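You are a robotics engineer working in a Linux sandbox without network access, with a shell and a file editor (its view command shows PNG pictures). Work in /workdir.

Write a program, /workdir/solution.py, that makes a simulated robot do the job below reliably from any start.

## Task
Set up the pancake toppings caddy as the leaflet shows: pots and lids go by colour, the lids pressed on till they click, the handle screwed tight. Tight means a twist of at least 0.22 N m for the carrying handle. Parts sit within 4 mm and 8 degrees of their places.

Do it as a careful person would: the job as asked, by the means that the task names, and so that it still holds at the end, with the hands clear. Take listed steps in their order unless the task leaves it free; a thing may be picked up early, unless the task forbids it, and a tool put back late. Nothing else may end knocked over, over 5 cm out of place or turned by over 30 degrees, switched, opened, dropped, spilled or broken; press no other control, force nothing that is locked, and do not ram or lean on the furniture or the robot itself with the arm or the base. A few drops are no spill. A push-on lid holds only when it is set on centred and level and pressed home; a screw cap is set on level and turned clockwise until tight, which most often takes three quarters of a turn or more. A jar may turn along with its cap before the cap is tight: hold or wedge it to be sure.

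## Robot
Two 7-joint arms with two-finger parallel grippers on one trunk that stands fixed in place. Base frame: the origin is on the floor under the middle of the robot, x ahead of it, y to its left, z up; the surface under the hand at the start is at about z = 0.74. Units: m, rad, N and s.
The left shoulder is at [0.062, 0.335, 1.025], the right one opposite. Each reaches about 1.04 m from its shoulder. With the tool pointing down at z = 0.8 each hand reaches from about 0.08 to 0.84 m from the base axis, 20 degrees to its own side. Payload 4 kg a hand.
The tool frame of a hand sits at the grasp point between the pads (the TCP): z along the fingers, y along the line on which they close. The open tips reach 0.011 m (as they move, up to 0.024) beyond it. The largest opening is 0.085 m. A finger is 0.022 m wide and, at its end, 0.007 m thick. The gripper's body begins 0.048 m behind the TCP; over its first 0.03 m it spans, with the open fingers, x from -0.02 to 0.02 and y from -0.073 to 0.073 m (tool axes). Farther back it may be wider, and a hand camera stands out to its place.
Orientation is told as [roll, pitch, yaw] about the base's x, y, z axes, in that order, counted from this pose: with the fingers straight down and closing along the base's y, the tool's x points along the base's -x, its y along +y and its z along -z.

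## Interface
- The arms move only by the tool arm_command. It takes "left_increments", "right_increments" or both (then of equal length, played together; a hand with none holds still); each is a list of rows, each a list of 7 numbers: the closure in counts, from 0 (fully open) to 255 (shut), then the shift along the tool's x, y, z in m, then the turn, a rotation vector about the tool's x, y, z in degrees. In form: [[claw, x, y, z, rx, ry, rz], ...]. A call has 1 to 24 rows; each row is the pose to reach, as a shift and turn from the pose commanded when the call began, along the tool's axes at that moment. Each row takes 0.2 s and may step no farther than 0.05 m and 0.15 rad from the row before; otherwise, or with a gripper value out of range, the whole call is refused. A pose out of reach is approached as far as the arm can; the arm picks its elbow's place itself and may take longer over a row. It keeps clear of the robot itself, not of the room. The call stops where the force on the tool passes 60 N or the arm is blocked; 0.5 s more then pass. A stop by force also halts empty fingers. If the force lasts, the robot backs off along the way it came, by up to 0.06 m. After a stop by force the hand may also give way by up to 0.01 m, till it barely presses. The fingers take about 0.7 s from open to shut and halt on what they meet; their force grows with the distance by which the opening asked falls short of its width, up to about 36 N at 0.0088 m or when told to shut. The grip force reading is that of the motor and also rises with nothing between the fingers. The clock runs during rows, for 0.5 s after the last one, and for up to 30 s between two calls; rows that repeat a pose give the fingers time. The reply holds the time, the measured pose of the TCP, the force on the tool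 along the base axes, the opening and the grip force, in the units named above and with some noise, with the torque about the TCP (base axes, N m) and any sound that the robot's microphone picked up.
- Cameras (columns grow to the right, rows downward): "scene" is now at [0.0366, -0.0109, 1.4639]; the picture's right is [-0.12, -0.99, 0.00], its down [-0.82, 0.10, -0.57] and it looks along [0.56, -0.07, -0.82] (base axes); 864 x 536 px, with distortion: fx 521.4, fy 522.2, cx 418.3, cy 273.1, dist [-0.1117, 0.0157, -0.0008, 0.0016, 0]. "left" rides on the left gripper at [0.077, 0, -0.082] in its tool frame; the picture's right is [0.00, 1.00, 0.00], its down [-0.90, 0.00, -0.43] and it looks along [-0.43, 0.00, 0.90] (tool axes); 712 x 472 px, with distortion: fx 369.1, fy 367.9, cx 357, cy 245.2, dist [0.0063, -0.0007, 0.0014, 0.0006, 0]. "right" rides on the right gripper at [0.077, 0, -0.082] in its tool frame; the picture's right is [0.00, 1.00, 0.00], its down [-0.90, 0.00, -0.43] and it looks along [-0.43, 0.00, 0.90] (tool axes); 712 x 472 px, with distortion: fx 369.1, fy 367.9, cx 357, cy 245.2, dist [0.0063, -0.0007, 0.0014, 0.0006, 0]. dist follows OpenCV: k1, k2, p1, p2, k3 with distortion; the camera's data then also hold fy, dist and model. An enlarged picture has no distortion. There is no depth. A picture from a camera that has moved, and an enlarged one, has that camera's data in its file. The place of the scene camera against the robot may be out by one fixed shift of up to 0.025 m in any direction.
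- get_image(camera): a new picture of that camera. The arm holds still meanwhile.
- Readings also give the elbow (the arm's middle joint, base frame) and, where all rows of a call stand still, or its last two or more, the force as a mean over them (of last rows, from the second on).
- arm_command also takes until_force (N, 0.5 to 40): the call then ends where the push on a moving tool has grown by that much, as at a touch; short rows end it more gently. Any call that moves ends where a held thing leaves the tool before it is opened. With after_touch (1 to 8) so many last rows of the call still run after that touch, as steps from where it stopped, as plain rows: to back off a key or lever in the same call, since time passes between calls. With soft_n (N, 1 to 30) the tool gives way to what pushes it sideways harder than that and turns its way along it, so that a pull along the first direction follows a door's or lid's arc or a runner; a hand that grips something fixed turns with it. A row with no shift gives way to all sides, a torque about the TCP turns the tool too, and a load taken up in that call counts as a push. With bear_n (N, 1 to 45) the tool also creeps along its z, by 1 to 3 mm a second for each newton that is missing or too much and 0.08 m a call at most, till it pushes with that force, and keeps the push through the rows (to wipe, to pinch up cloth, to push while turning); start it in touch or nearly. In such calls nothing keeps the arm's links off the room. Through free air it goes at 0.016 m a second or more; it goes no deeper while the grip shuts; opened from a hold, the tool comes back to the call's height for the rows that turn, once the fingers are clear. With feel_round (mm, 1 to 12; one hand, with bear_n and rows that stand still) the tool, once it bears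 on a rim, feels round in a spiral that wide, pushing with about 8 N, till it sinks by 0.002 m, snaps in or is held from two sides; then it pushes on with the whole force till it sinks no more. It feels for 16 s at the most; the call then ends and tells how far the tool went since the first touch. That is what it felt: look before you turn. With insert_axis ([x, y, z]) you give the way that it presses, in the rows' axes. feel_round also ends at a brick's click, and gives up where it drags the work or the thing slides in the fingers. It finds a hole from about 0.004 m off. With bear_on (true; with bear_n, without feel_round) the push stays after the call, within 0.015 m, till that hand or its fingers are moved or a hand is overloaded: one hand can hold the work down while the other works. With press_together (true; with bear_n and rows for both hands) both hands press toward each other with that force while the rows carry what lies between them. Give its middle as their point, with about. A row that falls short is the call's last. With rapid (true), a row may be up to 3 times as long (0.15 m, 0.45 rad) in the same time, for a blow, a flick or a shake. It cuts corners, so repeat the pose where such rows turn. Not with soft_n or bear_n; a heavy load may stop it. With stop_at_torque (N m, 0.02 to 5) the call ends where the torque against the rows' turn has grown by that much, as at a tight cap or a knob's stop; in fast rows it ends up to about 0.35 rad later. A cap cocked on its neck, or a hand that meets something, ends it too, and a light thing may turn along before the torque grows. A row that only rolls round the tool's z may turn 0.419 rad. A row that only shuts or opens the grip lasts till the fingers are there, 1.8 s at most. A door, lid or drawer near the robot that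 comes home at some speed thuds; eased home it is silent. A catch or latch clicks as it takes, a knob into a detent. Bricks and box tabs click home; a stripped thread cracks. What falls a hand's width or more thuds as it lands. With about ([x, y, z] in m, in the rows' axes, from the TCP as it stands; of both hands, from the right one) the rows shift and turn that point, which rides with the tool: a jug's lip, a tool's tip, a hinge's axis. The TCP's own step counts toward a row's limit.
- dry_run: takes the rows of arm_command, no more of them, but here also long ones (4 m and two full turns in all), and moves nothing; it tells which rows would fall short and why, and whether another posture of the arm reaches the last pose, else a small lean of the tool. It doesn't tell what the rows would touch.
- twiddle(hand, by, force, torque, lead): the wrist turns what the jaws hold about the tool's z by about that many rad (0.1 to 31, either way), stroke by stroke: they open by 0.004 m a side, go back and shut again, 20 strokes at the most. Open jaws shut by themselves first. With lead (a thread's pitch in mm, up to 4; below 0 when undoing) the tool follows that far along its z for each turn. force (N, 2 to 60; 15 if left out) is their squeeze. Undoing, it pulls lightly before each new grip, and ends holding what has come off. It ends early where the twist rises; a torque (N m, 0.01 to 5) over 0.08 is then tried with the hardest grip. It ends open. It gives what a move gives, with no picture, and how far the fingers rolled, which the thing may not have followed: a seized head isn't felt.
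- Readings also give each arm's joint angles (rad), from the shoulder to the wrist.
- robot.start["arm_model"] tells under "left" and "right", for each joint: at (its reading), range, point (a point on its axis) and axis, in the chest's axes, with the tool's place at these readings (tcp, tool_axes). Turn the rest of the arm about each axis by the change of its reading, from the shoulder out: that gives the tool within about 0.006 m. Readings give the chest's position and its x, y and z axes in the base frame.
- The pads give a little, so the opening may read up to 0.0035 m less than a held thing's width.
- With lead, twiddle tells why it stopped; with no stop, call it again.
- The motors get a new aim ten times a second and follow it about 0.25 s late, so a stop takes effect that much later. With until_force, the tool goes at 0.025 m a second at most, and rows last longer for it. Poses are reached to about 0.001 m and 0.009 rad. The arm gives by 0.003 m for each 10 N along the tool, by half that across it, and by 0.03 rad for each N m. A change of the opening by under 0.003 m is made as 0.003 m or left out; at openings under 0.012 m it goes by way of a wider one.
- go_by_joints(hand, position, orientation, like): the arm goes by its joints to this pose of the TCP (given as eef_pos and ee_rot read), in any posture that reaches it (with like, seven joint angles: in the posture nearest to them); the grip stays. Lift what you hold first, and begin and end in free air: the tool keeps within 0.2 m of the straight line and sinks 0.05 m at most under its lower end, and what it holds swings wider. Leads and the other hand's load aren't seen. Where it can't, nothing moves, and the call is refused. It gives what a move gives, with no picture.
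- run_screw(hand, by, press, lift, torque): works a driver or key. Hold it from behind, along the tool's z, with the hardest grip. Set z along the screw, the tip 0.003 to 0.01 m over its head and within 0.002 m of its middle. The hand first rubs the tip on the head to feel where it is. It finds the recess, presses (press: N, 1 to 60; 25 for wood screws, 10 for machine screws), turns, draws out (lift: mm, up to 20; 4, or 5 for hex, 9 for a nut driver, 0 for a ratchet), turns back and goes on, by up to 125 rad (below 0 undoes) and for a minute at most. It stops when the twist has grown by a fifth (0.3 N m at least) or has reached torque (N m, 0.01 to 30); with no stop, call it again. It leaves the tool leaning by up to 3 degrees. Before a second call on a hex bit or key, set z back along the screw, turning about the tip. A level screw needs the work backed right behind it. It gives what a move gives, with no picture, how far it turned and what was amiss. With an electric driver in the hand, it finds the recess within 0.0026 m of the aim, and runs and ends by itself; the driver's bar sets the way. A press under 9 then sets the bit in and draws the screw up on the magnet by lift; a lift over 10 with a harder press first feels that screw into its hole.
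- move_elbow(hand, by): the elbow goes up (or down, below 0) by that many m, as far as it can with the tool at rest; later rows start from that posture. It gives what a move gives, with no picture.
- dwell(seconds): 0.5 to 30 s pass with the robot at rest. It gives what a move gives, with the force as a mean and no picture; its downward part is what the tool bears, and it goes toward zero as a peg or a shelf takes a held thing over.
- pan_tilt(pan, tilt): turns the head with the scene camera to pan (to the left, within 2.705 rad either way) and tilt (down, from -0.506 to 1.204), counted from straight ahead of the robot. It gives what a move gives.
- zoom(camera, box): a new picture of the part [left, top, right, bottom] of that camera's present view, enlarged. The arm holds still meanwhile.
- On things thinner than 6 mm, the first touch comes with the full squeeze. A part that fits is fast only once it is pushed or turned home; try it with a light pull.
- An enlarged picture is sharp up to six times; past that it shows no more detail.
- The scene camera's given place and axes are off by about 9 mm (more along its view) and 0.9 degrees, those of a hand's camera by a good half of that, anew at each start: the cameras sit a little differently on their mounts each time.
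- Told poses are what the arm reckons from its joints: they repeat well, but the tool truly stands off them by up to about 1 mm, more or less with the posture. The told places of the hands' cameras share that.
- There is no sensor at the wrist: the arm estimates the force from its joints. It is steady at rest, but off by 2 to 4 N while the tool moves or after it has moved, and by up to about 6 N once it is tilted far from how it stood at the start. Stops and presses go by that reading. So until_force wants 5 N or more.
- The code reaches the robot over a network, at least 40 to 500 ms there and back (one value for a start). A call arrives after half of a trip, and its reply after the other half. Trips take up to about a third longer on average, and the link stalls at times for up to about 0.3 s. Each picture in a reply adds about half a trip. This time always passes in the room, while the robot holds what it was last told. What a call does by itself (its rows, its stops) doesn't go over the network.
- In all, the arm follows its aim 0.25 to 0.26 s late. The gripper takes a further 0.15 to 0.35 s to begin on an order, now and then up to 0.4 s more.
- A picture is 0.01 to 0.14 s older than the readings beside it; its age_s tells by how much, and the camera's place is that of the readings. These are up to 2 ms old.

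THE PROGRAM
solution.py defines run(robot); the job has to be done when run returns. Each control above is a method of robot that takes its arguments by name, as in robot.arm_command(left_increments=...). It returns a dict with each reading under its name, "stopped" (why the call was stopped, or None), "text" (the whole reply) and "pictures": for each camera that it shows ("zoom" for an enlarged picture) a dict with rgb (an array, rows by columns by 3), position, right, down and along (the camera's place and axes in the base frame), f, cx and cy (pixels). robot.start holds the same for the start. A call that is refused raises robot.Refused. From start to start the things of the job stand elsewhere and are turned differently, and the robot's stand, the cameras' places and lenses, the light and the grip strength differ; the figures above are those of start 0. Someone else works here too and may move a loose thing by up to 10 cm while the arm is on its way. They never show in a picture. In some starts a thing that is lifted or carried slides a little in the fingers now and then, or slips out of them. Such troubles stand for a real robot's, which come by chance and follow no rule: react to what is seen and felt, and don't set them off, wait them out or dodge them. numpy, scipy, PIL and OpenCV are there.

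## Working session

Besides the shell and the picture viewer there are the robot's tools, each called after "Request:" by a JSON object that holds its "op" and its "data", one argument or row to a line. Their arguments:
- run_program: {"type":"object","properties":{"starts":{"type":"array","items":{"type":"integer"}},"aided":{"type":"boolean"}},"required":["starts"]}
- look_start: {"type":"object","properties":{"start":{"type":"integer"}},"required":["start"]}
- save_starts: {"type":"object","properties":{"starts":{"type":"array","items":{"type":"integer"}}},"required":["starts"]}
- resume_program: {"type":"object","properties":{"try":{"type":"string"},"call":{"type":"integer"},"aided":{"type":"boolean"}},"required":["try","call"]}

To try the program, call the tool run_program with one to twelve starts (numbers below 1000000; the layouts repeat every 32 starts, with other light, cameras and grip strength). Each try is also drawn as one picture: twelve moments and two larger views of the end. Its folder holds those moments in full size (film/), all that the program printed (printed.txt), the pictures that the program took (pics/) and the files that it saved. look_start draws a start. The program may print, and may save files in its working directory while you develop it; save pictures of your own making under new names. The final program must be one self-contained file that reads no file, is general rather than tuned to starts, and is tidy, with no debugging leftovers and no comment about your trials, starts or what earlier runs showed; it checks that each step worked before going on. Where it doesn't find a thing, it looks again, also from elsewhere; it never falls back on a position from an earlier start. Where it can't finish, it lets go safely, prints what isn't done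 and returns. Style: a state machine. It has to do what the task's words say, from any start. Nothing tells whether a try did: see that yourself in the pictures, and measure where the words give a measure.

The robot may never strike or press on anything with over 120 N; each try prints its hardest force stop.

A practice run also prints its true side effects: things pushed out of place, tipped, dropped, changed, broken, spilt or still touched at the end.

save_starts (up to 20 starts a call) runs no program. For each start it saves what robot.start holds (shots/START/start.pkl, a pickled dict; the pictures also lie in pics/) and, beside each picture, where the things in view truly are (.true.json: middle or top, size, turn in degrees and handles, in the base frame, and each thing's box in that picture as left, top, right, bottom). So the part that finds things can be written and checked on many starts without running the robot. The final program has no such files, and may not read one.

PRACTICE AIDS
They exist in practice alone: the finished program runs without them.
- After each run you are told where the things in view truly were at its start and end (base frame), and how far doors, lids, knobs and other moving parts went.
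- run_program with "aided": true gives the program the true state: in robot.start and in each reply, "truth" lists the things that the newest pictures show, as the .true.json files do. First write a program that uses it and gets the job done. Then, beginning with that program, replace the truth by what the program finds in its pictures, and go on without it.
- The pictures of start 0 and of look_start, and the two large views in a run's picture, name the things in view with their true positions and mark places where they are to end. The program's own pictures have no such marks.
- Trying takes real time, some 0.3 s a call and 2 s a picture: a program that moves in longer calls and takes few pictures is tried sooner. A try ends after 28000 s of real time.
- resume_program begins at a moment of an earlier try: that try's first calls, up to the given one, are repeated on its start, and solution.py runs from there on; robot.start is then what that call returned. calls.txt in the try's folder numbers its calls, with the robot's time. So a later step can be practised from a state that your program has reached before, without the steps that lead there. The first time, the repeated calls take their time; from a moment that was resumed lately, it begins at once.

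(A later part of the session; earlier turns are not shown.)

```bash
cd /workdir; cat src/40_arm*
```

```text
# --------------------------------------------------------------------------------------
# The arms.
# --------------------------------------------------------------------------------------

UPPER_ARM, FOREARM = 0.421, 0.314
STRETCH_RANGE = (0.28, 0.718)
BEND_RANGE = (0.3, 1.95)
ROLL_LIMIT = 1.3
TWIST_LIMIT = 2.8
ROWS_PER_CALL = 24
TOUCH_FORCE = 7


# The distance from shoulder to wrist, and the wrist's three joint angles.
Posture = namedtuple("Posture", "stretch roll bend twist")


class Trouble(Exception):
    """A step did not work out; the message says how."""


def tool_pose(position, yaw, pitch=0.0):
    """Fingers down, then leaned; at yaw 0 the camera is on the robot's side and pitch < 0 points away."""
    return level(position, yaw) @ turn("y", pitch) @ pose(rotation=FINGERS_DOWN)


def aimed(point, yaw, pitch, distance):
    """The tool pose from which the hand's camera sees the point just over the finger tips."""
    tool = tool_pose(point, yaw, pitch)
    return tool @ pose(-HAND_CAMERA - distance * np.array([-0.35, 0, 0.937]))


def lean_of(tool):
    return np.pi - tilt_of(tool)


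def yaw_and_lean(tool):
    """Splits a tool's orientation into a turn about the vertical and a lean (rotation vector) after it."""
    rotation = Rotation.from_matrix(tool[:3, :3] @ FINGERS_DOWN)
    _, _, z, w = rotation.as_quat()
    yaw = 2 * np.arctan2(z, w)
    return yaw, (Rotation.from_euler("z", -yaw) * rotation).as_rotvec()


def between(start, end, step, angle_step):
    """The poses of a straight move in even steps, without its start."""
    change = to_step(inverse(start) @ end)
    count = int(max(length(change[:3]) / step, length(change[3:]) / angle_step) + 0.999) or 1
    return [start @ from_step(change * i / count) for i in range(1, count + 1)]


class Link:
    """Passes calls to the robot, and keeps the newest readings and the sounds."""

    def __init__(self, robot):
        self.robot = robot
        self.readings = dict(robot.start)
        self.heard = ""

    def call(self, control, **arguments):
        try:
            reply = getattr(self.robot, control)(**arguments)
        except self.robot.Refused as refusal:
            raise Trouble(f"{control} was refused: {refusal}") from refusal
        self.readings.update(reply)
        self.heard += reply["text"].partition("heard:")[2]
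        return reply


class Arm:
    def __init__(self, link, name):
        self.link, self.name = link, name
        self.side = 1 if name == "left" else -1
        self.camera = Camera(link.robot.start["pictures"][name], self.tool)
        self.shoulder = np.add(link.readings["chest position"], link.robot.start["arm_model"][name]["point"][1])
        self.home = tool_pose((0.37, 0.58 * self.side, 1.08), np.pi / 2 * self.side)
        self.opening = FULL_OPENING
        self.view = None

    def reading(self, what):
        return np.array(self.link.readings[f"{self.name}_{what}"])

    @property
    def tool(self):
        turned = Rotation.from_euler("xyz", self.reading("ee_rot")).as_matrix()
        return pose(self.reading("eef_pos"), turned @ FINGERS_DOWN)

    @property
    def gap(self):
        return float(self.reading("finger_gap"))

    @property
    def hand(self):
        return hand_model(round(self.gap * 1000))

    def solids(self):
        """The hand and the arm's two long links, as they stand."""
        joints = [self.shoulder, self.reading("elbow"), moved(self.tool, WRIST)]
        ball = rounded_block(0.06, 0.06, 0.12, 0.06)[::5] - (0, 0, 0.06)
        return ([solid.at(self.tool) for solid in self.hand.solids]
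                + [Solid(np.vstack([ball + near, ball + far])) for near, far in zip(joints, joints[1:])])

    def grips(self, width):
        """Whether the fingers are shut on something of about that width."""
        return abs(self.gap - width) < 0.0045 and self.reading("grip_force") > 8

    def posture(self, tool):
        """The posture in which the arm reaches the pose with its elbow up."""
        reach = moved(tool, WRIST) - self.shoulder
        stretch = length(reach)
        cosine = (FOREARM ** 2 + stretch ** 2 - UPPER_ARM ** 2) / (2 * FOREARM * stretch)
        slope = np.arcsin(reach[2] / stretch) - np.arccos(np.clip(cosine, -1, 1))
        along, aside, up = (turn("y", slope) @ turn("z", -bearing(reach)) @ tool)[:3, :3]
        return Posture(stretch, np.arctan2(aside[2], -up[2]), np.arccos(np.clip(along[2], -1, 1)),
                       self.side * np.arctan2(-along[1], along[0]))

    def strain(self, tool):
        """How awkward the pose is; infinite if it is out of reach."""
        stretch, roll, bend, twist = self.posture(tool)
        if not (STRETCH_RANGE[0] < stretch < STRETCH_RANGE[1] and BEND_RANGE[0] < bend < BEND_RANGE[1]
                and abs(roll) < ROLL_LIMIT and abs(twist) < TWIST_LIMIT and lean_of(tool) < 1.1):
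            return np.inf
        return (3 * lean_of(tool) + max(-tool[2, 0], 0) + 0.05 * abs(twist) + ramp(abs(twist), 2.2, TWIST_LIMIT)
                + 0.7 * ramp(stretch, 0.68, STRETCH_RANGE[1]) + 0.7 * ramp(stretch, 0.38, STRETCH_RANGE[0]))

    def can_follow(self, way):
        """Whether the joints stay within their ranges through the poses."""
        _, rolls, bends, twists = np.transpose([self.posture(tool) for tool in way])
        twists = np.unwrap(np.r_[self.reading("joint angles")[6], twists])
        return (abs(twists[-1]) < np.pi and bends.max() < BEND_RANGE[1] + 0.05 and abs(rolls).max() < ROLL_LIMIT + 0.25
                and max(tool[2, 3] for tool in way) < 1.2)

    def in_reach(self, tool):
        """The pose, shifted level toward or away from the shoulder as far as the arm's length demands."""
        reach = moved(tool, WRIST) - self.shoulder
        stretch = np.clip(length(reach), STRETCH_RANGE[0] - 0.01, STRETCH_RANGE[1] + 0.006)
        flat = np.sqrt(max(stretch ** 2 - reach[2] ** 2, 0))
        return shift(*reach[:2] * (flat / length(reach[:2]) - 1)) @ tool

    def command(self, poses, **options):
        """One call, with a row for each pose; returns why it was stopped, or None."""
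        claw = float(np.clip(round(255 * (1 - self.opening / FULL_OPENING)), 0, 255))
        back = inverse(self.tool)
        steps = [to_step(back @ target) for target in poses]
        rows = [[claw, *step[:3].tolist(), *np.degrees(step[3:]).tolist()] for step in steps]
        return self.link.call("arm_command", **{f"{self.name}_increments": rows}, **options)["stopped"]

    def follow(self, path, step=0.045, angle_step=0.14, **options):
        """Goes through the poses; returns why it was stopped, or None."""
        path = list(path)
        while path:
            poses, last = [], self.tool
            while path and len(poses) < ROWS_PER_CALL:
                steps = between(last, path[0], step, angle_step)
                if len(poses) + len(steps) <= ROWS_PER_CALL:
                    last = path.pop(0)
                poses += steps[:ROWS_PER_CALL - len(poses)]
            stopped = self.command(poses, **options)
            if stopped:
                return stopped
            miss = to_step(inverse(self.tool) @ poses[-1])
            if length(miss[:3]) > 0.015 or length(miss[3:]) > 0.1:
                return "the arm fell short"
        return None

    def move(self, path, **options):
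        stopped = self.follow(path, **options)
        if stopped:
            raise Trouble(f"{self.name} arm: {stopped}")

    def feel(self, *path):
        """Goes slowly through the poses; returns whether a touch stopped it."""
        stopped = self.follow(path, step=0.005, until_force=TOUCH_FORCE)
        if stopped and "as much as was asked" not in stopped:
            raise Trouble(f"{self.name} arm: {stopped}")
        return bool(stopped)

    def lean(self, depth, until=lambda: True):
        """Presses down by aiming lower, `depth` at a time, then eases off; returns how far the tool really sank."""
        first, aimed_lower = self.tool[2, 3], 0.0
        while aimed_lower == 0 or not until() and aimed_lower < 0.06:
            if self.command([shift(z=-depth) @ self.tool] * 2):
                return first - self.tool[2, 3]
            aimed_lower += depth
        sunk = first - self.tool[2, 3]
        self.command([shift(z=(aimed_lower - sunk) * share) @ self.tool for share in (0.5, 1)])
        return sunk

    def settle(self, target, tolerance=0.0005):
        """Trims the pose by the readings."""
        for _ in range(4):
            error = to_step(inverse(self.tool) @ target)
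            if length(error[:3]) < tolerance and length(error[3:]) < 10 * tolerance:
                return
            self.move([target], step=0.01, angle_step=0.05)

    def set_opening(self, opening):
        self.opening = opening
        self.command([self.tool] * 2)

    def rise(self, height, draw=0.0):
        """Goes straight up, after drawing back along the fingers by `draw`."""
        drawn = self.tool @ shift(z=-draw)
        self.move([self.in_reach(shift(z=height * share) @ drawn) for share in (0 if draw else 0.1, 0.3, 0.6, 1)], step=0.03)

    def is_contorted(self):
        """Whether the joints have left the elbow-up posture that the plans count on."""
        _, shoulder, swivel, _, roll, bend, _ = self.reading("joint angles")
        return shoulder < 0 or abs(swivel) > 0.6 or bend < 0 or abs(roll) > 2

    def unfold(self):
        """Goes home by the joints, so that the arm works elbow up whatever posture it was in."""
        self.link.call("go_by_joints", hand=self.name, position=place_of(self.home).tolist(),
                       orientation=[0, 0, self.side * np.pi / 2], like=[-0.65, 0.25, 0, 1.55, 0, 1.35, 2.2])

    def look(self):
        picture = self.link.call("get_image", camera=self.name)["pictures"][self.name]
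        self.view = View(picture, self.camera, self.tool, self.hand.fingers.at(self.tool))
        return self.view

    def look_at_hand(self):
        """A new picture in the tool's frame."""
        return self.look().of_carrier().behind(self.hand.fingers.solids)
```

```bash
cd /workdir; cat src/50_things*
```

```text
# --------------------------------------------------------------------------------------
# The things on the table: where they are, how they are held and where they belong.
# --------------------------------------------------------------------------------------

# `tool` is the tool's pose on the part; `slack` is how much wider the fingers open to get there.
# Only a `final` grip may put the part in its seat.
Grip = namedtuple("Grip", "tool width slack cost final")

DECK_HEIGHT = 0.0445
POT_HEIGHT = 0.031
FLOOR_HEIGHT = 0.014
UPRIGHT = np.eye(4)


def tipped(model, degrees):
    """The model's pose when it is tipped over that far and touches the floor, with its middle over the origin."""
    rotation = turn("z", np.pi / 2) @ turn("x", np.radians(degrees))
    x, y, _ = moved(rotation, model.middle)
    return shift(-x, -y, -moved(rotation, model.points)[:, 2].min()) @ rotation


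def attitudes(model, step, most=180, spins=(UPRIGHT,)):
    """Poses on the floor for all ways of leaning up to `most` degrees, about `step` degrees apart."""
    return [heading @ tipped(model, tilt) @ spin for tilt in range(0, most + 1, step)
            for heading in turns(360 / max(round(360 / step * np.sin(np.radians(tilt))), 1)) for spin in spins]


def grips_from_above(width, floor, pitches, yaws=(0,), offsets=(0,), slacks=(0.012,), rolls=(0,), final_pitch=30):
    """Grips whose lowest finger tip ends at the height `floor`, at `offsets` along the pads from the part's middle."""
    grips = []
    for pitch, yaw, offset, slack, roll in itertools.product(
            np.radians(pitches), np.radians(yaws), offsets, slacks, np.radians(rolls)):
        height = floor + FINGER_HALF_WIDTH * abs(np.sin(pitch)) + width / 2 * abs(np.sin(roll))
        tips = level((0, 0, height), yaw) @ turn("x", roll) @ tool_pose((offset, 0, 0), 0, pitch)
        grips.append(Grip(tips @ shift(z=-finger_reach(width)), width, slack, 100 * max(0.012 - slack, 0),
                          abs(pitch) <= np.radians(final_pitch) and not roll))
    return grips


def grips_aslant(width, height, pitches, beyond=0.007, yaws=(0,), cost=0.0):
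    """Grips pitched to either side of a part's axis, whose finger tips pass the axis at that height by `beyond`."""
    return [Grip(tool_pose((0, 0, height), yaw, side * pitch) @ shift(z=beyond - finger_reach(width)),
                 width, 0.012, cost, False)
            for yaw, pitch, side in itertools.product(np.radians(yaws), np.radians(pitches), (1, -1))]


class Place(namedtuple("Place", "holder seat")):
    """A pose on the holder, or in the base frame if there is none."""

    @property
    def where(self):
        return self.holder.where @ self.seat if self.holder else self.seat


class Thing:
    """It is searched for on the table in the `sought` poses; `enough` is the support at which it counts as seen."""

    def __init__(self, name, model, sought=(UPRIGHT,), enough=0.6):
        self.name, self.model, self.sought, self.enough = name, model, sought, enough
        self.place = None

    @property
    def where(self):
        return self.place.where if self.place else None

    @property
    def holder(self):
        return self.place.holder if self.place else None

    @property
    def middle(self):
        return moved(self.where, self.model.middle)

    @property
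    def tumbled(self):
        """Whether it neither stands on the table nor sits in a holder."""
        return not self.holder and (tilt_of(self.where) > 0.05 or abs(self.where[2, 3] - TABLE) > 0.002)

    def shows_in(self, fit):
        return fit.support >= self.enough and fit.matched >= 15

    def stances(self):
        """The poses at the origin of the table in which it is searched for."""
        return [shift(z=TABLE) @ turned @ rest for rest in self.sought
                for turned in turns(10)[:36 if tilt_of(rest) else int(np.ceil(36 / len(self.model.alike)))]]


class Part(Thing):
    """A thing that goes into one of its `seats` on the cooler, at that `step` of the leaflet.

    It is free when `entry` above the seat, and has gone in when it stops less than `play` above it.
    It may be set down on the table in its `rests`; after a fall it may lie in any of its `falls`.
    """

    def __init__(self, step, name, model, grips, seats, entry, play, falls, rests=(UPRIGHT,), **looks):
        super().__init__(name, model, **looks)
        self.step, self.grips, self.seats, self.entry, self.play = step, grips, seats, entry, play
        self.falls, self.rests = falls, rests
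        self.done = False


LEANS = (0, 12, -12, 24, -24, 36, -36)


def ice_packs():
    grips = grips_from_above(0.054, 0.004, (0, 15, -15, 30, -30, 45, -45), [90], (0.033, -0.033), (0.012, 0.006), (0, 6, -6))
    bays = [shift(x, 0, FLOOR_HEIGHT) for x in BAYS]
    return [Part(2, "ice pack", ICE_PACK, grips, bays, 0.022, 0.0028, attitudes(ICE_PACK, 24, 48, turns(15)[:12]))
            for _ in bays]


def deck():
    return Part(3, "deck", DECK, grips_from_above(0.028, 0.0155, LEANS[:5], range(0, 360, 36)),
                [shift(z=DECK_HEIGHT) @ way for way in turns(180)], 0.052, 0.0035, attitudes(DECK, 20, 20, turns(15)))


def handle():
    grips = (grips_from_above(0.036, 0.046, [0]) + grips_aslant(0.036, 0.0545, (30, 42, 55, 68, 82, 100, 118, 145))
             + grips_aslant(0.022, 0.008, (62, 82, 100, 118, 145, 175), cost=1))
    rests = (UPRIGHT, tipped(HANDLE, 82.5))
    return Part(4, "handle", HANDLE, grips, [shift(z=DECK_HEIGHT + 0.029)], 0.024, 0.0075, attitudes(HANDLE, 20), rests,
                sought=rests, enough=0.45)


def pot(colour):
    grips = grips_from_above(0.052, 0.033, LEANS) + grips_aslant(0.052, 0.026, (48, 70, 90, 112, 135, 157, 178), cost=0.5)
    return Part(5, f"{colour} pot", POTS[colour], grips, [shift(*HOLES[colour], POT_HEIGHT)], 0.036, 0.008,
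                attitudes(POTS[colour], 18), (UPRIGHT, tipped(POTS[colour], 90)), enough=0.5)


def lid(colour):
    """It is righted by its rim: from its knob onto its side, then onto its edge, from where it falls flat."""
    model = LIDS[colour]
    grips = (grips_from_above(0.019, 0.0115, (*LEANS, 48, -48), final_pitch=12)
             + grips_aslant(0.0574, 0.005, (20, 45, 70, 88, 100, 122, 145, 170), cost=1))
    return Part(6, f"{colour} lid", model, grips, [shift(*HOLES[colour], POT_HEIGHT + 0.045)], 0.022, 0.006,
                attitudes(model, 18), (UPRIGHT, tipped(model, 52), tipped(model, 144.6)))


def spoons():
    """A spoon that lies is taken aslant, with the fingers' corners just off the table, and stood in a hole."""
    grips = grips_from_above(0.011, 0.061, LEANS[:3], (0, 180), slacks=(0.018,))
    for pitch in (35, 47, 59, 90, 122):
        beyond = (0.0042 - FINGER_HALF_WIDTH * abs(np.cos(np.radians(pitch)))) / np.sin(np.radians(pitch))
        grips += grips_aslant(0.011, 0.070, [pitch], beyond, [90], 0.5)
    sockets = [shift(*socket, FLOOR_HEIGHT) for socket in SOCKETS.values()]
    lying = (tipped(SPOON, 90),)
    return [Part(7, "spoon", SPOON, grips, sockets, 0.068, 0.015, attitudes(SPOON, 10), lying, sought=lying, enough=0.45)
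            for _ in sockets]


def solids_of(things):
    return [solid for thing in things for solid in thing.model.at(thing.where)]


def has_room(thing, where, solids):
    """Whether the thing could be there without lying deep within the table or the solids."""
    return clearance(moved(where, thing.model.skin) + (0, 0, 0.004), solids, 0) > -0.006


def settled(part, where):
    """A measured pose without its noise: in a rest on the table, or turned about a round part's axis till x is level."""
    middle = moved(where, part.model.middle)
    for rest in part.rests:
        resting = level((*middle[:2], TABLE), bearing(where[:, 2 if tilt_of(rest) else 0])) @ rest
        if abs(tilt_of(where) - tilt_of(rest)) < 0.14 and length(moved(resting, part.model.middle) - middle) < 0.004:
            return resting
    return where @ turn("z", np.arctan2(-where[2, 0], where[2, 1])) if part.model.round else where


class Table:
    """What is known of the things on the table."""

    def __init__(self):
        self.leaflet = Thing("leaflet", LEAFLET)
        self.cooler = Thing("cooler", COOLER, enough=0.4)
        self.rack = Thing("spoon rack", RACK, enough=0.66)
        self.parts = [*ice_packs(), deck(), handle(), *map(pot, CORNERS), *map(lid, CORNERS), *spoons()]
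        self.things = [self.leaflet, self.cooler, self.rack] + self.parts
        self.deck = self.parts[2]
        loose = [self.leaflet, self.deck, self.rack, self.cooler]
        self.loose = loose + [part for step in (2, 6, 4, 5) for part in self.parts if part.step == step]
        for spoon, hole in zip(self.parts[-4:], RACK_HOLES):
            spoon.place = Place(self.rack, hole)

    @property
    def search_order(self):
        """The things that stand on the table, plain ones first so that they are not taken for the others."""
        return [thing for thing in self.loose + self.parts[-4:] if not thing.holder]

    def known(self):
        return [thing for thing in self.things if thing.place and (thing.holder or thing).place]

    def landmarks(self):
        """The things whose outlines are sharp enough to calibrate a camera by."""
        return [part for part in self.parts if part.place and part.model not in (HANDLE, SPOON)]

    def solids(self, *leave_out):
        return solids_of(thing for thing in self.known() if thing not in leave_out) + SURROUNDINGS

    def marker(self, thing):
        """The thing to look at to learn where this one is."""
        thing = thing.holder or thing
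        return self.deck if thing is self.cooler and self.deck.done else thing

    def put(self, thing, where):
        """Notes a measured pose; what the thing is fixed to goes along."""
        if thing.holder:
            thing, where = thing.holder, where @ inverse(thing.place.seat)
        thing.place = Place(None, where)

    def seat_deck(self, where):
        """From now on the cooler's frame is that of the deck, with its coloured rings."""
        self.deck.place = Place(self.cooler, shift(z=DECK_HEIGHT))
        self.put(self.deck, where)

    def vacant(self, part, holder, seats):
        taken = [other.place.seat for other in self.parts
                 if other is not part and other.model is part.model and other.holder is holder]
        return [Place(holder, seat) for seat in seats if all(apart(seat, other) > 0.01 for other in taken)]

    def free_spots(self, part):
        """Points of bare table for setting the part down, the roomiest first."""
        solids = self.solids(part)
        grid = [np.array([x, y, TABLE]) for x in np.arange(0.36, 0.66, 0.03) for y in np.arange(-0.36, 0.37, 0.04)
                if abs(y) + part.model.radius < 0.42]
        enough = part.model.radius + 0.06

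        def room(spot):
            return nearness(np.array([spot + (0, 0, 0.007)]), solids, enough)

        spots = []
        for gap, spot in sorted(((room(spot), spot) for spot in grid),
                                key=lambda item: 0.08 * length(item[1][:2] - (0.48, 0)) - item[0]):
            if gap > part.model.radius + 0.015 and all(length(spot - other) > 0.15 for other in spots):
                spots.append(spot)
        return spots[:4]

    def fit(self, thing, views, where, spread, tilting=False):
        """Fits the thing to the views, shifted by up to about `spread` from the pose and turned; `tilting` also tilts it."""
        freedom = (spread, spread, 0.003 * tilting, 0.1 * tilting, 0.1 * tilting, spread / thing.model.radius)
        screens = self.solids(thing)
        views = [view.behind(screens) for view in views]
        fit = Fit(thing.model, where, freedom, tumbled=tilt_of(where) > 0.5)
        return fit.vote(views, spread).refine(views, max(spread / 6, 0.002 + 0.004 * tilting))

    def confirm(self, thing, views, spread=0.008):
        """Measures the thing anew if it still is about where it was."""
        fit = self.fit(thing, views, thing.where, spread)
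        there = thing.shows_in(fit) or thing.model.round and fit.share > 0.58 and fit.matched >= 30
        if there:
            self.put(thing, fit.where)
        return there

    def stays(self, part, views):
        """Whether the part still shows within 4 mm of its place."""
        fit = self.fit(part, views, part.where, 0.006)
        return part.shows_in(fit) and apart(fit.where, part.where) < 0.004

    def beside(self, thing):
        """The other things' solids: all, and those that could be taken for this one by their colour."""
        others = [other for other in self.known() if (other.holder or other) is not (thing.holder or thing)]
        return solids_of(others), solids_of(other for other in others
                                            if other is self.leaflet or other.model.colour == thing.model.colour)

    def candidates(self, thing, views, around=(0.62, 0.0), radius=0.68):
        """Fits at the likeliest places of the thing on the table, the best first."""
        solids, rivals = self.beside(thing)
        if thing.model.colour in CORNERS and self.deck.place:
            rivals += solids_of([self.deck])
        stances = [stance @ thing.place.seat if thing.holder else stance for stance in thing.stances()]
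        guesses = [guess for view in views
                   for guess in Search(view.behind(rivals), around, radius).best_places(thing.model.patches, stances, 5)]
        least = max(0.12, 0.55 * max(score for score, _ in guesses))
        fits = [(score, self.fit(thing, views, where, min(thing.model.radius / 4, 0.035), tilt_of(where) > 0.5))
                for score, where in guesses if score > least]
        return [fit for score, fit in sorted(fits, key=lambda item: -item[0] - 2 * item[1].support)
                if has_room(thing, fit.where, solids)]

    def examine(self, part, views, around, radius):
        """Searches views from several sides for a part that may lie anyhow and on anything; returns whether it was found."""
        solids, rivals = self.beside(part)
        searches = [Search(view.behind(rivals), around, radius) for view in views]
        guesses = []
        for fall in part.falls:
            scores = sum(search.scores(part.model.patches, shift(z=TABLE) @ fall, 20) for search in searches) / len(views)
            lift, i, j = np.unravel_index(scores.argmax(), scores.shape)
            guesses.append((scores.max(), shift(*searches[0].places[i, j], TABLE + lift * Search.LAYER) @ fall))
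        likely = [where for score, where in sorted(guesses, key=lambda item: -item[0])[:60] if score > 0.1]
        spins = turns(45)[:4] if part.model is SPOON else [UPRIGHT]
        seats = [seat.where for seat in self.vacant(part, self.cooler, part.seats)]
        views = [view.behind(solids) for view in views]
        fits = [Fit(part.model, where @ spin, (0.01, 0.01, 0.01, 0.3, 0.3, 0.3), tumbled=True).refine(views, 0.008)
                for where in likely + seats for spin in spins]
        fits = [fit for fit in fits if fit.support >= 0.45 and fit.matched >= 40 and has_room(part, fit.where, solids)]
        if fits:
            part.place = Place(None, settled(part, max(fits, key=lambda fit: fit.merit).where))
        return bool(fits)

    def measure_spin(self, spoon, views, most):
        """Finds which way a spoon faces in its hole, up to `most` degrees off; returns whether it stands there at all."""
        views = [view.behind(self.solids(spoon)) for view in views]
        fit = max((Fit(SPOON, spoon.where @ turn("z", spin), (0.002, 0.002, 0.0003, 0.02, 0.02, 0.3)).refine(views, 0.003)
                   for spin in np.radians(np.arange(-most, most + 1, 30))), key=lambda fit: fit.merit)
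        spin = bearing((inverse(spoon.where) @ fit.where)[:, 0])
        spoon.place = spoon.place._replace(seat=spoon.place.seat @ turn("z", spin))
        return fit.support > 0.55

    def put_best(self, thing, view):
        """Takes the likeliest place in the view as a first guess."""
        thing.place = None
        for fit in self.candidates(thing, [view])[:1]:
            self.put(thing, fit.where)

    def seek(self, thing, views, around, radius):
        """Searches the views near a point; returns whether the thing was found."""
        fits = [fit for fit in self.candidates(thing, views, around, radius) if thing.shows_in(fit)]
        if fits:
            self.put(thing, fits[0].where)
        return bool(fits)


class Head:
    """The scene camera."""

    def __init__(self, link, arms):
        self.link, self.arms = link, arms
        picture = link.robot.start["pictures"]["scene"]
        self.camera = Camera(picture, told_frame(picture))
        self.wide = None

    def view_of(self, picture):
        return View(picture, self.camera, told_frame(picture), [solid for arm in self.arms for solid in arm.solids()])

    def face(self, pan):
        self.link.call("pan_tilt", pan=pan, tilt=0.95)

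    def look(self):
        self.wide = self.view_of(self.link.call("get_image", camera="scene")["pictures"]["scene"])
        return self.wide

    def zoom(self, point, radius):
        """An enlarged view of what lies within the radius of a point."""
        half = self.wide.size / 2 * np.clip(2.4 * radius * self.wide.scale(pose(point)) / self.wide.size[1], 0.2, 1)
        middle = np.clip(self.wide.project(point), half, self.wide.size - half)
        box = [int(edge) for edge in (*(middle - half), *(middle + half))]
        return self.view_of(self.link.call("zoom", camera="scene", box=box)["pictures"]["zoom"])


def align(camera, sightings, reach):
    """Moves the camera's mount, and the fits as far as they are free, onto the edges in each fit's views."""
    for reach in narrowing(reach):
        for fit, views in sightings:
            fit.retrace(views, reach)
        adjust([fit for fit, _ in sightings], reach, camera)


def calibrate_hand(arm, views, table):
    """Finds the camera's mount from the fingers and from the parallax of things; returns the things it measured."""
    fingers = Fit(arm.hand.fingers, np.eye(4), (0.0003, 0.0003, 0.0004, 0, 0, 0.002), np.eye(4))
    sightings = {arm: (fingers, [view.of_carrier() for view in views])}
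    align(arm.camera, sightings.values(), 0.012)
    for thing in table.landmarks():
        showing = [view for view in views if view.shows(view.project(thing.middle), 30)]
        nearest = sorted(showing, key=lambda view: length(view.project(thing.middle) - view.centre))[:1]
        for found in table.candidates(thing, nearest, thing.middle, 0.06)[:1] if len(showing) > 1 else []:
            sightings[thing] = (Fit(thing.model, found.where, (0.02, 0.02, 0.0005, 0, 0, 0.1)),
                                [view.behind(table.solids(thing)) for view in showing])
    align(arm.camera, sightings.values(), 0.008)
    measured = [thing for thing, (fit, _) in sightings.items() if thing is not arm and thing.shows_in(fit)]
    if fingers.support < 0.5 or sum(sightings[thing][0].matched for thing in measured) < 200:
        raise Trouble(f"the {arm.name} camera's pictures do not agree")
    for thing in measured:
        table.put(thing, sightings[thing][0].where)
    return measured


def calibrate_head(view, table, seen):
    """Finds the camera's mount from things that the hands have measured since the view showed them as `seen`."""
    sightings = []
    for thing, where in seen.items():
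        fit, views = Fit(thing.model, thing.where, (0.0005, 0.0005, 0, 0, 0, 0.005)), [view.behind(table.solids(thing))]
        where = min((where @ way for way in thing.model.alike), key=lambda where: length(where - thing.where))
        fit.traces = [(view, trace(view, fit.outlines, where @ inverse(fit.offset), 0.002))]
        sightings.append((fit, views))
    adjust([fit for fit, _ in sightings], 0.06, view.camera)
    align(view.camera, sightings, 0.004)
    if sum(thing.shows_in(fit) for thing, (fit, _) in zip(seen, sightings)) < 3:
        raise Trouble("the head's picture does not agree with the hands'")
```

```bash
cd /workdir; cat src/60_planning*
```

```text
# --------------------------------------------------------------------------------------
# Planning: which hand takes a part how, where it sets it down, and by which way it goes.
# --------------------------------------------------------------------------------------

ROOM = 0.012
REGRIP_COST = 4.0
CARRY_COST = 2.0
TRAVEL_STEP = 0.025
HEADROOM = 0.018
CARRYING_HEIGHT, TRAVELLING_HEIGHT = 0.028, 0.065

# The grip is taken on the part turned by `way`, one of its alike turns; the move is `final` if it ends in a seat.
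Plan = namedtuple("Plan", "cost arm grip way goal final")


def room_for(arm, grip, tool, solids):
    """How clear the open hand stays on its way down to the tool pose."""
    skin = hand_model(round((grip.width + grip.slack) * 1000)).skin
    room = ROOM
    for height in (0, 0.015, 0.035, 0.06, 0.09):
        if room > 0.001:
            room = clearance(moved(arm.in_reach(shift(z=height) @ tool), skin), solids, room)
    return room


def easiest_hold(arm, grip, part, place, solids):
    """The alike turn of the part at the place for which the grip, and a rise from it, come easiest: (cost, turn)."""
    rise = shift(z=part.entry if place.holder else 0.025)
    ways = turns(15) if part.model is SPOON and not place.holder else part.model.alike
    tools = [place.where @ way @ grip.tool for way in ways]
    strains = [max(arm.strain(tool), arm.strain(rise @ tool)) for tool in tools]
    best = (np.inf, np.eye(4))
    for index in np.argsort(strains):
        if strains[index] >= best[0]:
            break
        room = room_for(arm, grip, tools[index], solids)
        eye, middle = moved(rise @ tools[index], HAND_CAMERA), moved(rise @ place.where, [part.model.middle])
        blind = any(solid.hides(eye, middle, 0.012)[0] for solid in solids if solid.high[2] > middle[0, 2] + 0.02)
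        cost = strains[index] + 3 * (1 - room / ROOM) ** 2 + blind
        if room > 0.001 and cost < best[0]:
            best = (cost, ways[index])
    return best


def resting_places(table, part):
    """Where the part may be set down to take it with another grip or the other hand."""
    places = [Place(None, level(spot, yaw) @ rest) for spot in table.free_spots(part) for rest in part.rests
              for yaw in ([0] if part.model.round and not tilt_of(rest) else np.radians([0, 120, 240]))]
    if part.model is SPOON:
        holes = table.vacant(part, table.rack, RACK_HOLES) + table.vacant(part, table.cooler, part.seats)
        places += [hole._replace(seat=hole.seat @ way) for hole in holes for way in turns(30)]
    return places


def plan_transfer(table, arms, part, held=None, set_down=False):
    """The first move on the cheapest way into a seat, or None.

    `held` is the (arm, grip) that has the part now; with `set_down` it is to be set down and taken anew first.
    """
    options = [(arm, grip) for arm in arms for grip in part.grips] + ([held] if held else [])
    solids = table.solids(part)

    def holds(place):
        return place, [easiest_hold(arm, grip, part, place, solids) for arm, grip in options]

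    def cheapest(origin, targets):
        plans = [Plan(pick + put + grip.cost + CARRY_COST * apart(origin[0].where, place.where) + to_go,
                      arm, grip, way, place._replace(seat=place.seat @ turned), not to_go)
                 for (place, target), to_go in targets
                 for (arm, grip), (pick, way), (put, turned) in zip(options, origin[1], target)
                 if (grip.final or to_go) and pick + put + to_go < np.inf]
        return min(plans, key=lambda plan: plan.cost, default=Plan(np.inf, *[None] * 5))

    if held:
        start = Place(None, held[0].tool), [(0 if option is held else np.inf, np.eye(4)) for option in options]
    else:
        start = holds(part.place)
    finals = [(holds(seat), 0) for seat in table.vacant(part, table.cooler, part.seats)]
    regrips = []
    if set_down or cheapest(start, finals).cost > REGRIP_COST + 2:
        rests = [holds(place) for place in resting_places(table, part)]
        for _ in range(2):
            regrips = [(rest, REGRIP_COST + cheapest(rest, finals + regrips).cost) for rest in rests]
    plan = cheapest(start, regrips if set_down else finals + regrips)
    return plan if plan.cost < np.inf else None


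def plan_push(table, arms, part):
    """How shut fingers can slide the part to a nearer or roomier place: (arm, tool pose, shift), or None.

    They press on top of a flat part, and stand behind any other.
    """
    solids, own = table.solids(part), part.model.at(part.where)
    skin, hand = moved(part.where, part.model.skin), hand_model(0).skin
    flat = part.model in (ICE_PACK, DECK)
    height = Relief(own).under(np.array([part.middle]), 3)[0] if flat else skin[:, 2].min() + 0.0025

    def room(push):
        return nearness(skin + push, solids, 0.07)

    def awkwardness(push):
        x, y, _ = part.middle + push
        far = min(length((x, y) - arm.shoulder[:2]) for arm in arms) - 0.6
        return 2 * max(far, 0.4 - x, abs(y) - 0.4, 0) - room(push) + 0.05 * length(push)

    def at_part(push, yaw, pitch):
        points = moved(tool := tool_pose((0, 0, 0), bearing(push) + yaw, pitch), hand)
        tips = points[points[:, 2] < points[:, 2].min() + 0.001].mean(0)
        tool = shift(*np.r_[part.middle[:2], height] - tips) @ tool
        while not flat and nearness(moved(tool, hand), own, 0.005) < 0.005:
            tool = shift(*-0.003 * push / length(push)) @ tool
        return tool

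    stay, shares = np.zeros(3), np.linspace(0, 1, 7)
    for push in sorted((way[:3, 0] * span for way in turns(15) for span in (0.04, 0.08, 0.12)), key=awkwardness):
        tightest = min(room(push * share) for share in shares)
        if awkwardness(push) < awkwardness(stay) and tightest > min(room(stay), 0.006) - 0.001:
            tools = [at_part(push, *np.radians(angles)) for angles in itertools.product(range(0, 360, 90), range(-30, 31, 15))]
            for arm, tool in sorted(itertools.product(arms, tools), key=lambda option: option[0].strain(option[1])):
                way = [shift(z=0.04) @ tool] + [shift(*push * share) @ tool for share in shares]
                if all(arm.strain(each) < np.inf and nearness(moved(each, hand), solids, 0.003) > 0.002 for each in way):
                    return arm, tool, push
    return None


class Relief:
    """The height of what stands on the table, on a grid."""

    CELL = 0.003
    CORNER = np.array([0.0, -0.9])

    def __init__(self, solids):
        heights = np.full((400, 600), TABLE, np.float32)
        for solid in solids:
            footprint = np.zeros(heights.shape, np.uint8)
            cv2.fillConvexPoly(footprint, cv2.convexHull(np.int32(self.cells(solid.points)[:, ::-1].copy())), 1)
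            cells = np.argwhere(footprint)
            roofs = solid.planes[solid.planes[:, 2] > 0.3]
            tops = -((cells * self.CELL + self.CORNER) @ roofs[:, :2].T + roofs[:, 3]) / roofs[:, 2]
            np.maximum.at(heights, tuple(cells.T), tops.min(1, initial=solid.high[2]))
        self.grown = {margin: cv2.dilate(heights, cv2.getStructuringElement(cv2.MORPH_ELLIPSE, (2 * margin // 3 + 1,) * 2))
                      for margin in (3, 15, 36)}

    def cells(self, points):
        return np.round((points[:, :2] - self.CORNER) / self.CELL).astype(int)

    def under(self, points, margin_mm):
        """The greatest height within the margin of each point."""
        return self.grown[margin_mm][tuple(np.clip(self.cells(points), 0, (399, 599)).T)]


def curves(start, goal):
    """Lines over the table from place to place: the straight one, then bows to either side."""
    chord = goal[:2] - start[:2]
    aside = np.array([-chord[1], chord[0]]) / (length(chord) + 1e-9)
    share = np.linspace(0, 1, 40)[:, None]
    for along, bow in [(0.5, 0)] + list(itertools.product((0.2, 0.6, 1.0, 1.3), (0.1, -0.1, 0.22, -0.22, 0.36, -0.36))):
        line = start[:2] + 2 * share * (1 - share) * (along * chord + bow * aside) + share ** 2 * chord
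        low, high = np.min([start[:2], goal[:2], (0.31, -0.58)], 0), np.max([start[:2], goal[:2], (0.85, 0.50)], 0)
        if np.all((line > low - 0.001) & (line < high + 0.001)):
            yield line


def sweeps(start, goal, line):
    """Poses along the line in fine steps, for each way round in which the tool can turn."""
    (first_yaw, first_lean), (last_yaw, last_lean) = yaw_and_lean(start), yaw_and_lean(goal)
    run = np.r_[0, np.cumsum(np.linalg.norm(np.diff(line, axis=0), axis=1) + 1e-9)]
    short = wrapped(last_yaw - first_yaw)
    for swing in (short, short - np.copysign(2 * np.pi, short)):
        count = 2 + int(max(run[-1] / TRAVEL_STEP, (abs(swing) + length(last_lean - first_lean)) / 0.13))
        yield [level((*(np.interp(share * run[-1], run, column) for column in line.T),
                      start[2, 3] * (1 - share) + goal[2, 3] * share), first_yaw + swing * share)
               @ from_step(np.r_[0, 0, 0, first_lean * (1 - share) + last_lean * share]) @ pose(rotation=FINGERS_DOWN)
               for share in np.linspace(0, 1, count)]


def over_the_top(arm, way, body, relief, floor):
    """The way, raised wherever the body (tool frame) would come too near to things or to the table."""
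    steps = np.arange(len(way))
    slack = 0.03 * np.maximum(abs(steps - steps[:, None]) - 1, 0)
    for _ in range(2):
        way, needed = [arm.in_reach(tool) for tool in way], []
        for step, tool in enumerate(way):
            points = moved(tool, body)
            ground = relief.under(points, 15 if 1 < step < len(way) - 2 else 3)
            needed.append(tool[2, 3] + max((np.maximum(ground + HEADROOM, TABLE + floor) - points[:, 2]).max(), 0))
        way = [shift(z=height - tool[2, 3]) @ tool for tool, height in zip(way, (needed - slack).max(1))]
    return way


def route(arm, goal, hand, load, solids):
    """A clear way to the goal. A load (points in the tool frame) goes low and over bare table as far as it can."""
    start, relief, body = arm.tool, Relief(solids), np.vstack([hand, load])
    best, least = None, np.inf
    for line in curves(place_of(start), place_of(goal)):
        for way in sweeps(start, goal, line):
            if len(load):
                way[1:-1] = [shift(z=TABLE - moved(tool, body)[:, 2].min()) @ tool for tool in way[1:-1]]
            way = over_the_top(arm, way, body, relief, CARRYING_HEIGHT if len(load) else TRAVELLING_HEIGHT)
            if not arm.can_follow(way):
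                continue
            if not len(load):
                return way + [goal]
            loads = [moved(tool, load) for tool in way]
            risk = sum(0.3 + 25 * (points[:, 2].min() - TABLE) + 1.5 * (relief.under(points, 36).max() > TABLE + 0.002)
                       + 3 * ramp(points[:, 0].mean(), 0.38, 0.30) for points in loads)
            if risk < least:
                best, least = way + [goal], risk
    if best is None:
        raise Trouble(f"no clear way for the {arm.name} hand")
    return best


def viewpoints(arm, point, distance, slant, used, solids, margin):
    """Tool poses with a clear view of the point: first the easy ones near that slant, least like the `used` ones."""
    def novelty(tool, other):
        baseline = length(moved(tool, HAND_CAMERA) - moved(other, HAND_CAMERA)) / distance
        return min(baseline, 0.7) * 4 + min(length(to_step(inverse(other) @ tool)[3:]), 1.6)

    def cost(tool):
        swing = abs(arm.posture(tool).twist - arm.reading("joint angles")[6])
        return (arm.strain(tool) - 3 * lean_of(tool) + 3 * abs(np.arcsin(tool[2, 0]) + slant) + 0.1 * swing
                - min((novelty(tool, other) for other in used), default=0))

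    tools = [aimed(point, yaw, pitch, distance) for yaw in np.radians(np.arange(0, 360, 20))
             for pitch in (0.35, 0.15, -0.05, -0.25, -0.5, -0.75)]
    screens = [solid for solid in solids if solid.distance(np.array([point]), 0.01) > 0.005]
    for tool in sorted((tool for tool in tools if arm.strain(tool) < np.inf), key=cost):
        if (clearance(moved(tool, arm.hand.skin), solids, margin) >= margin
                and not any(screen.hides(moved(tool, HAND_CAMERA), np.array([point]))[0] for screen in screens)):
            yield tool
```

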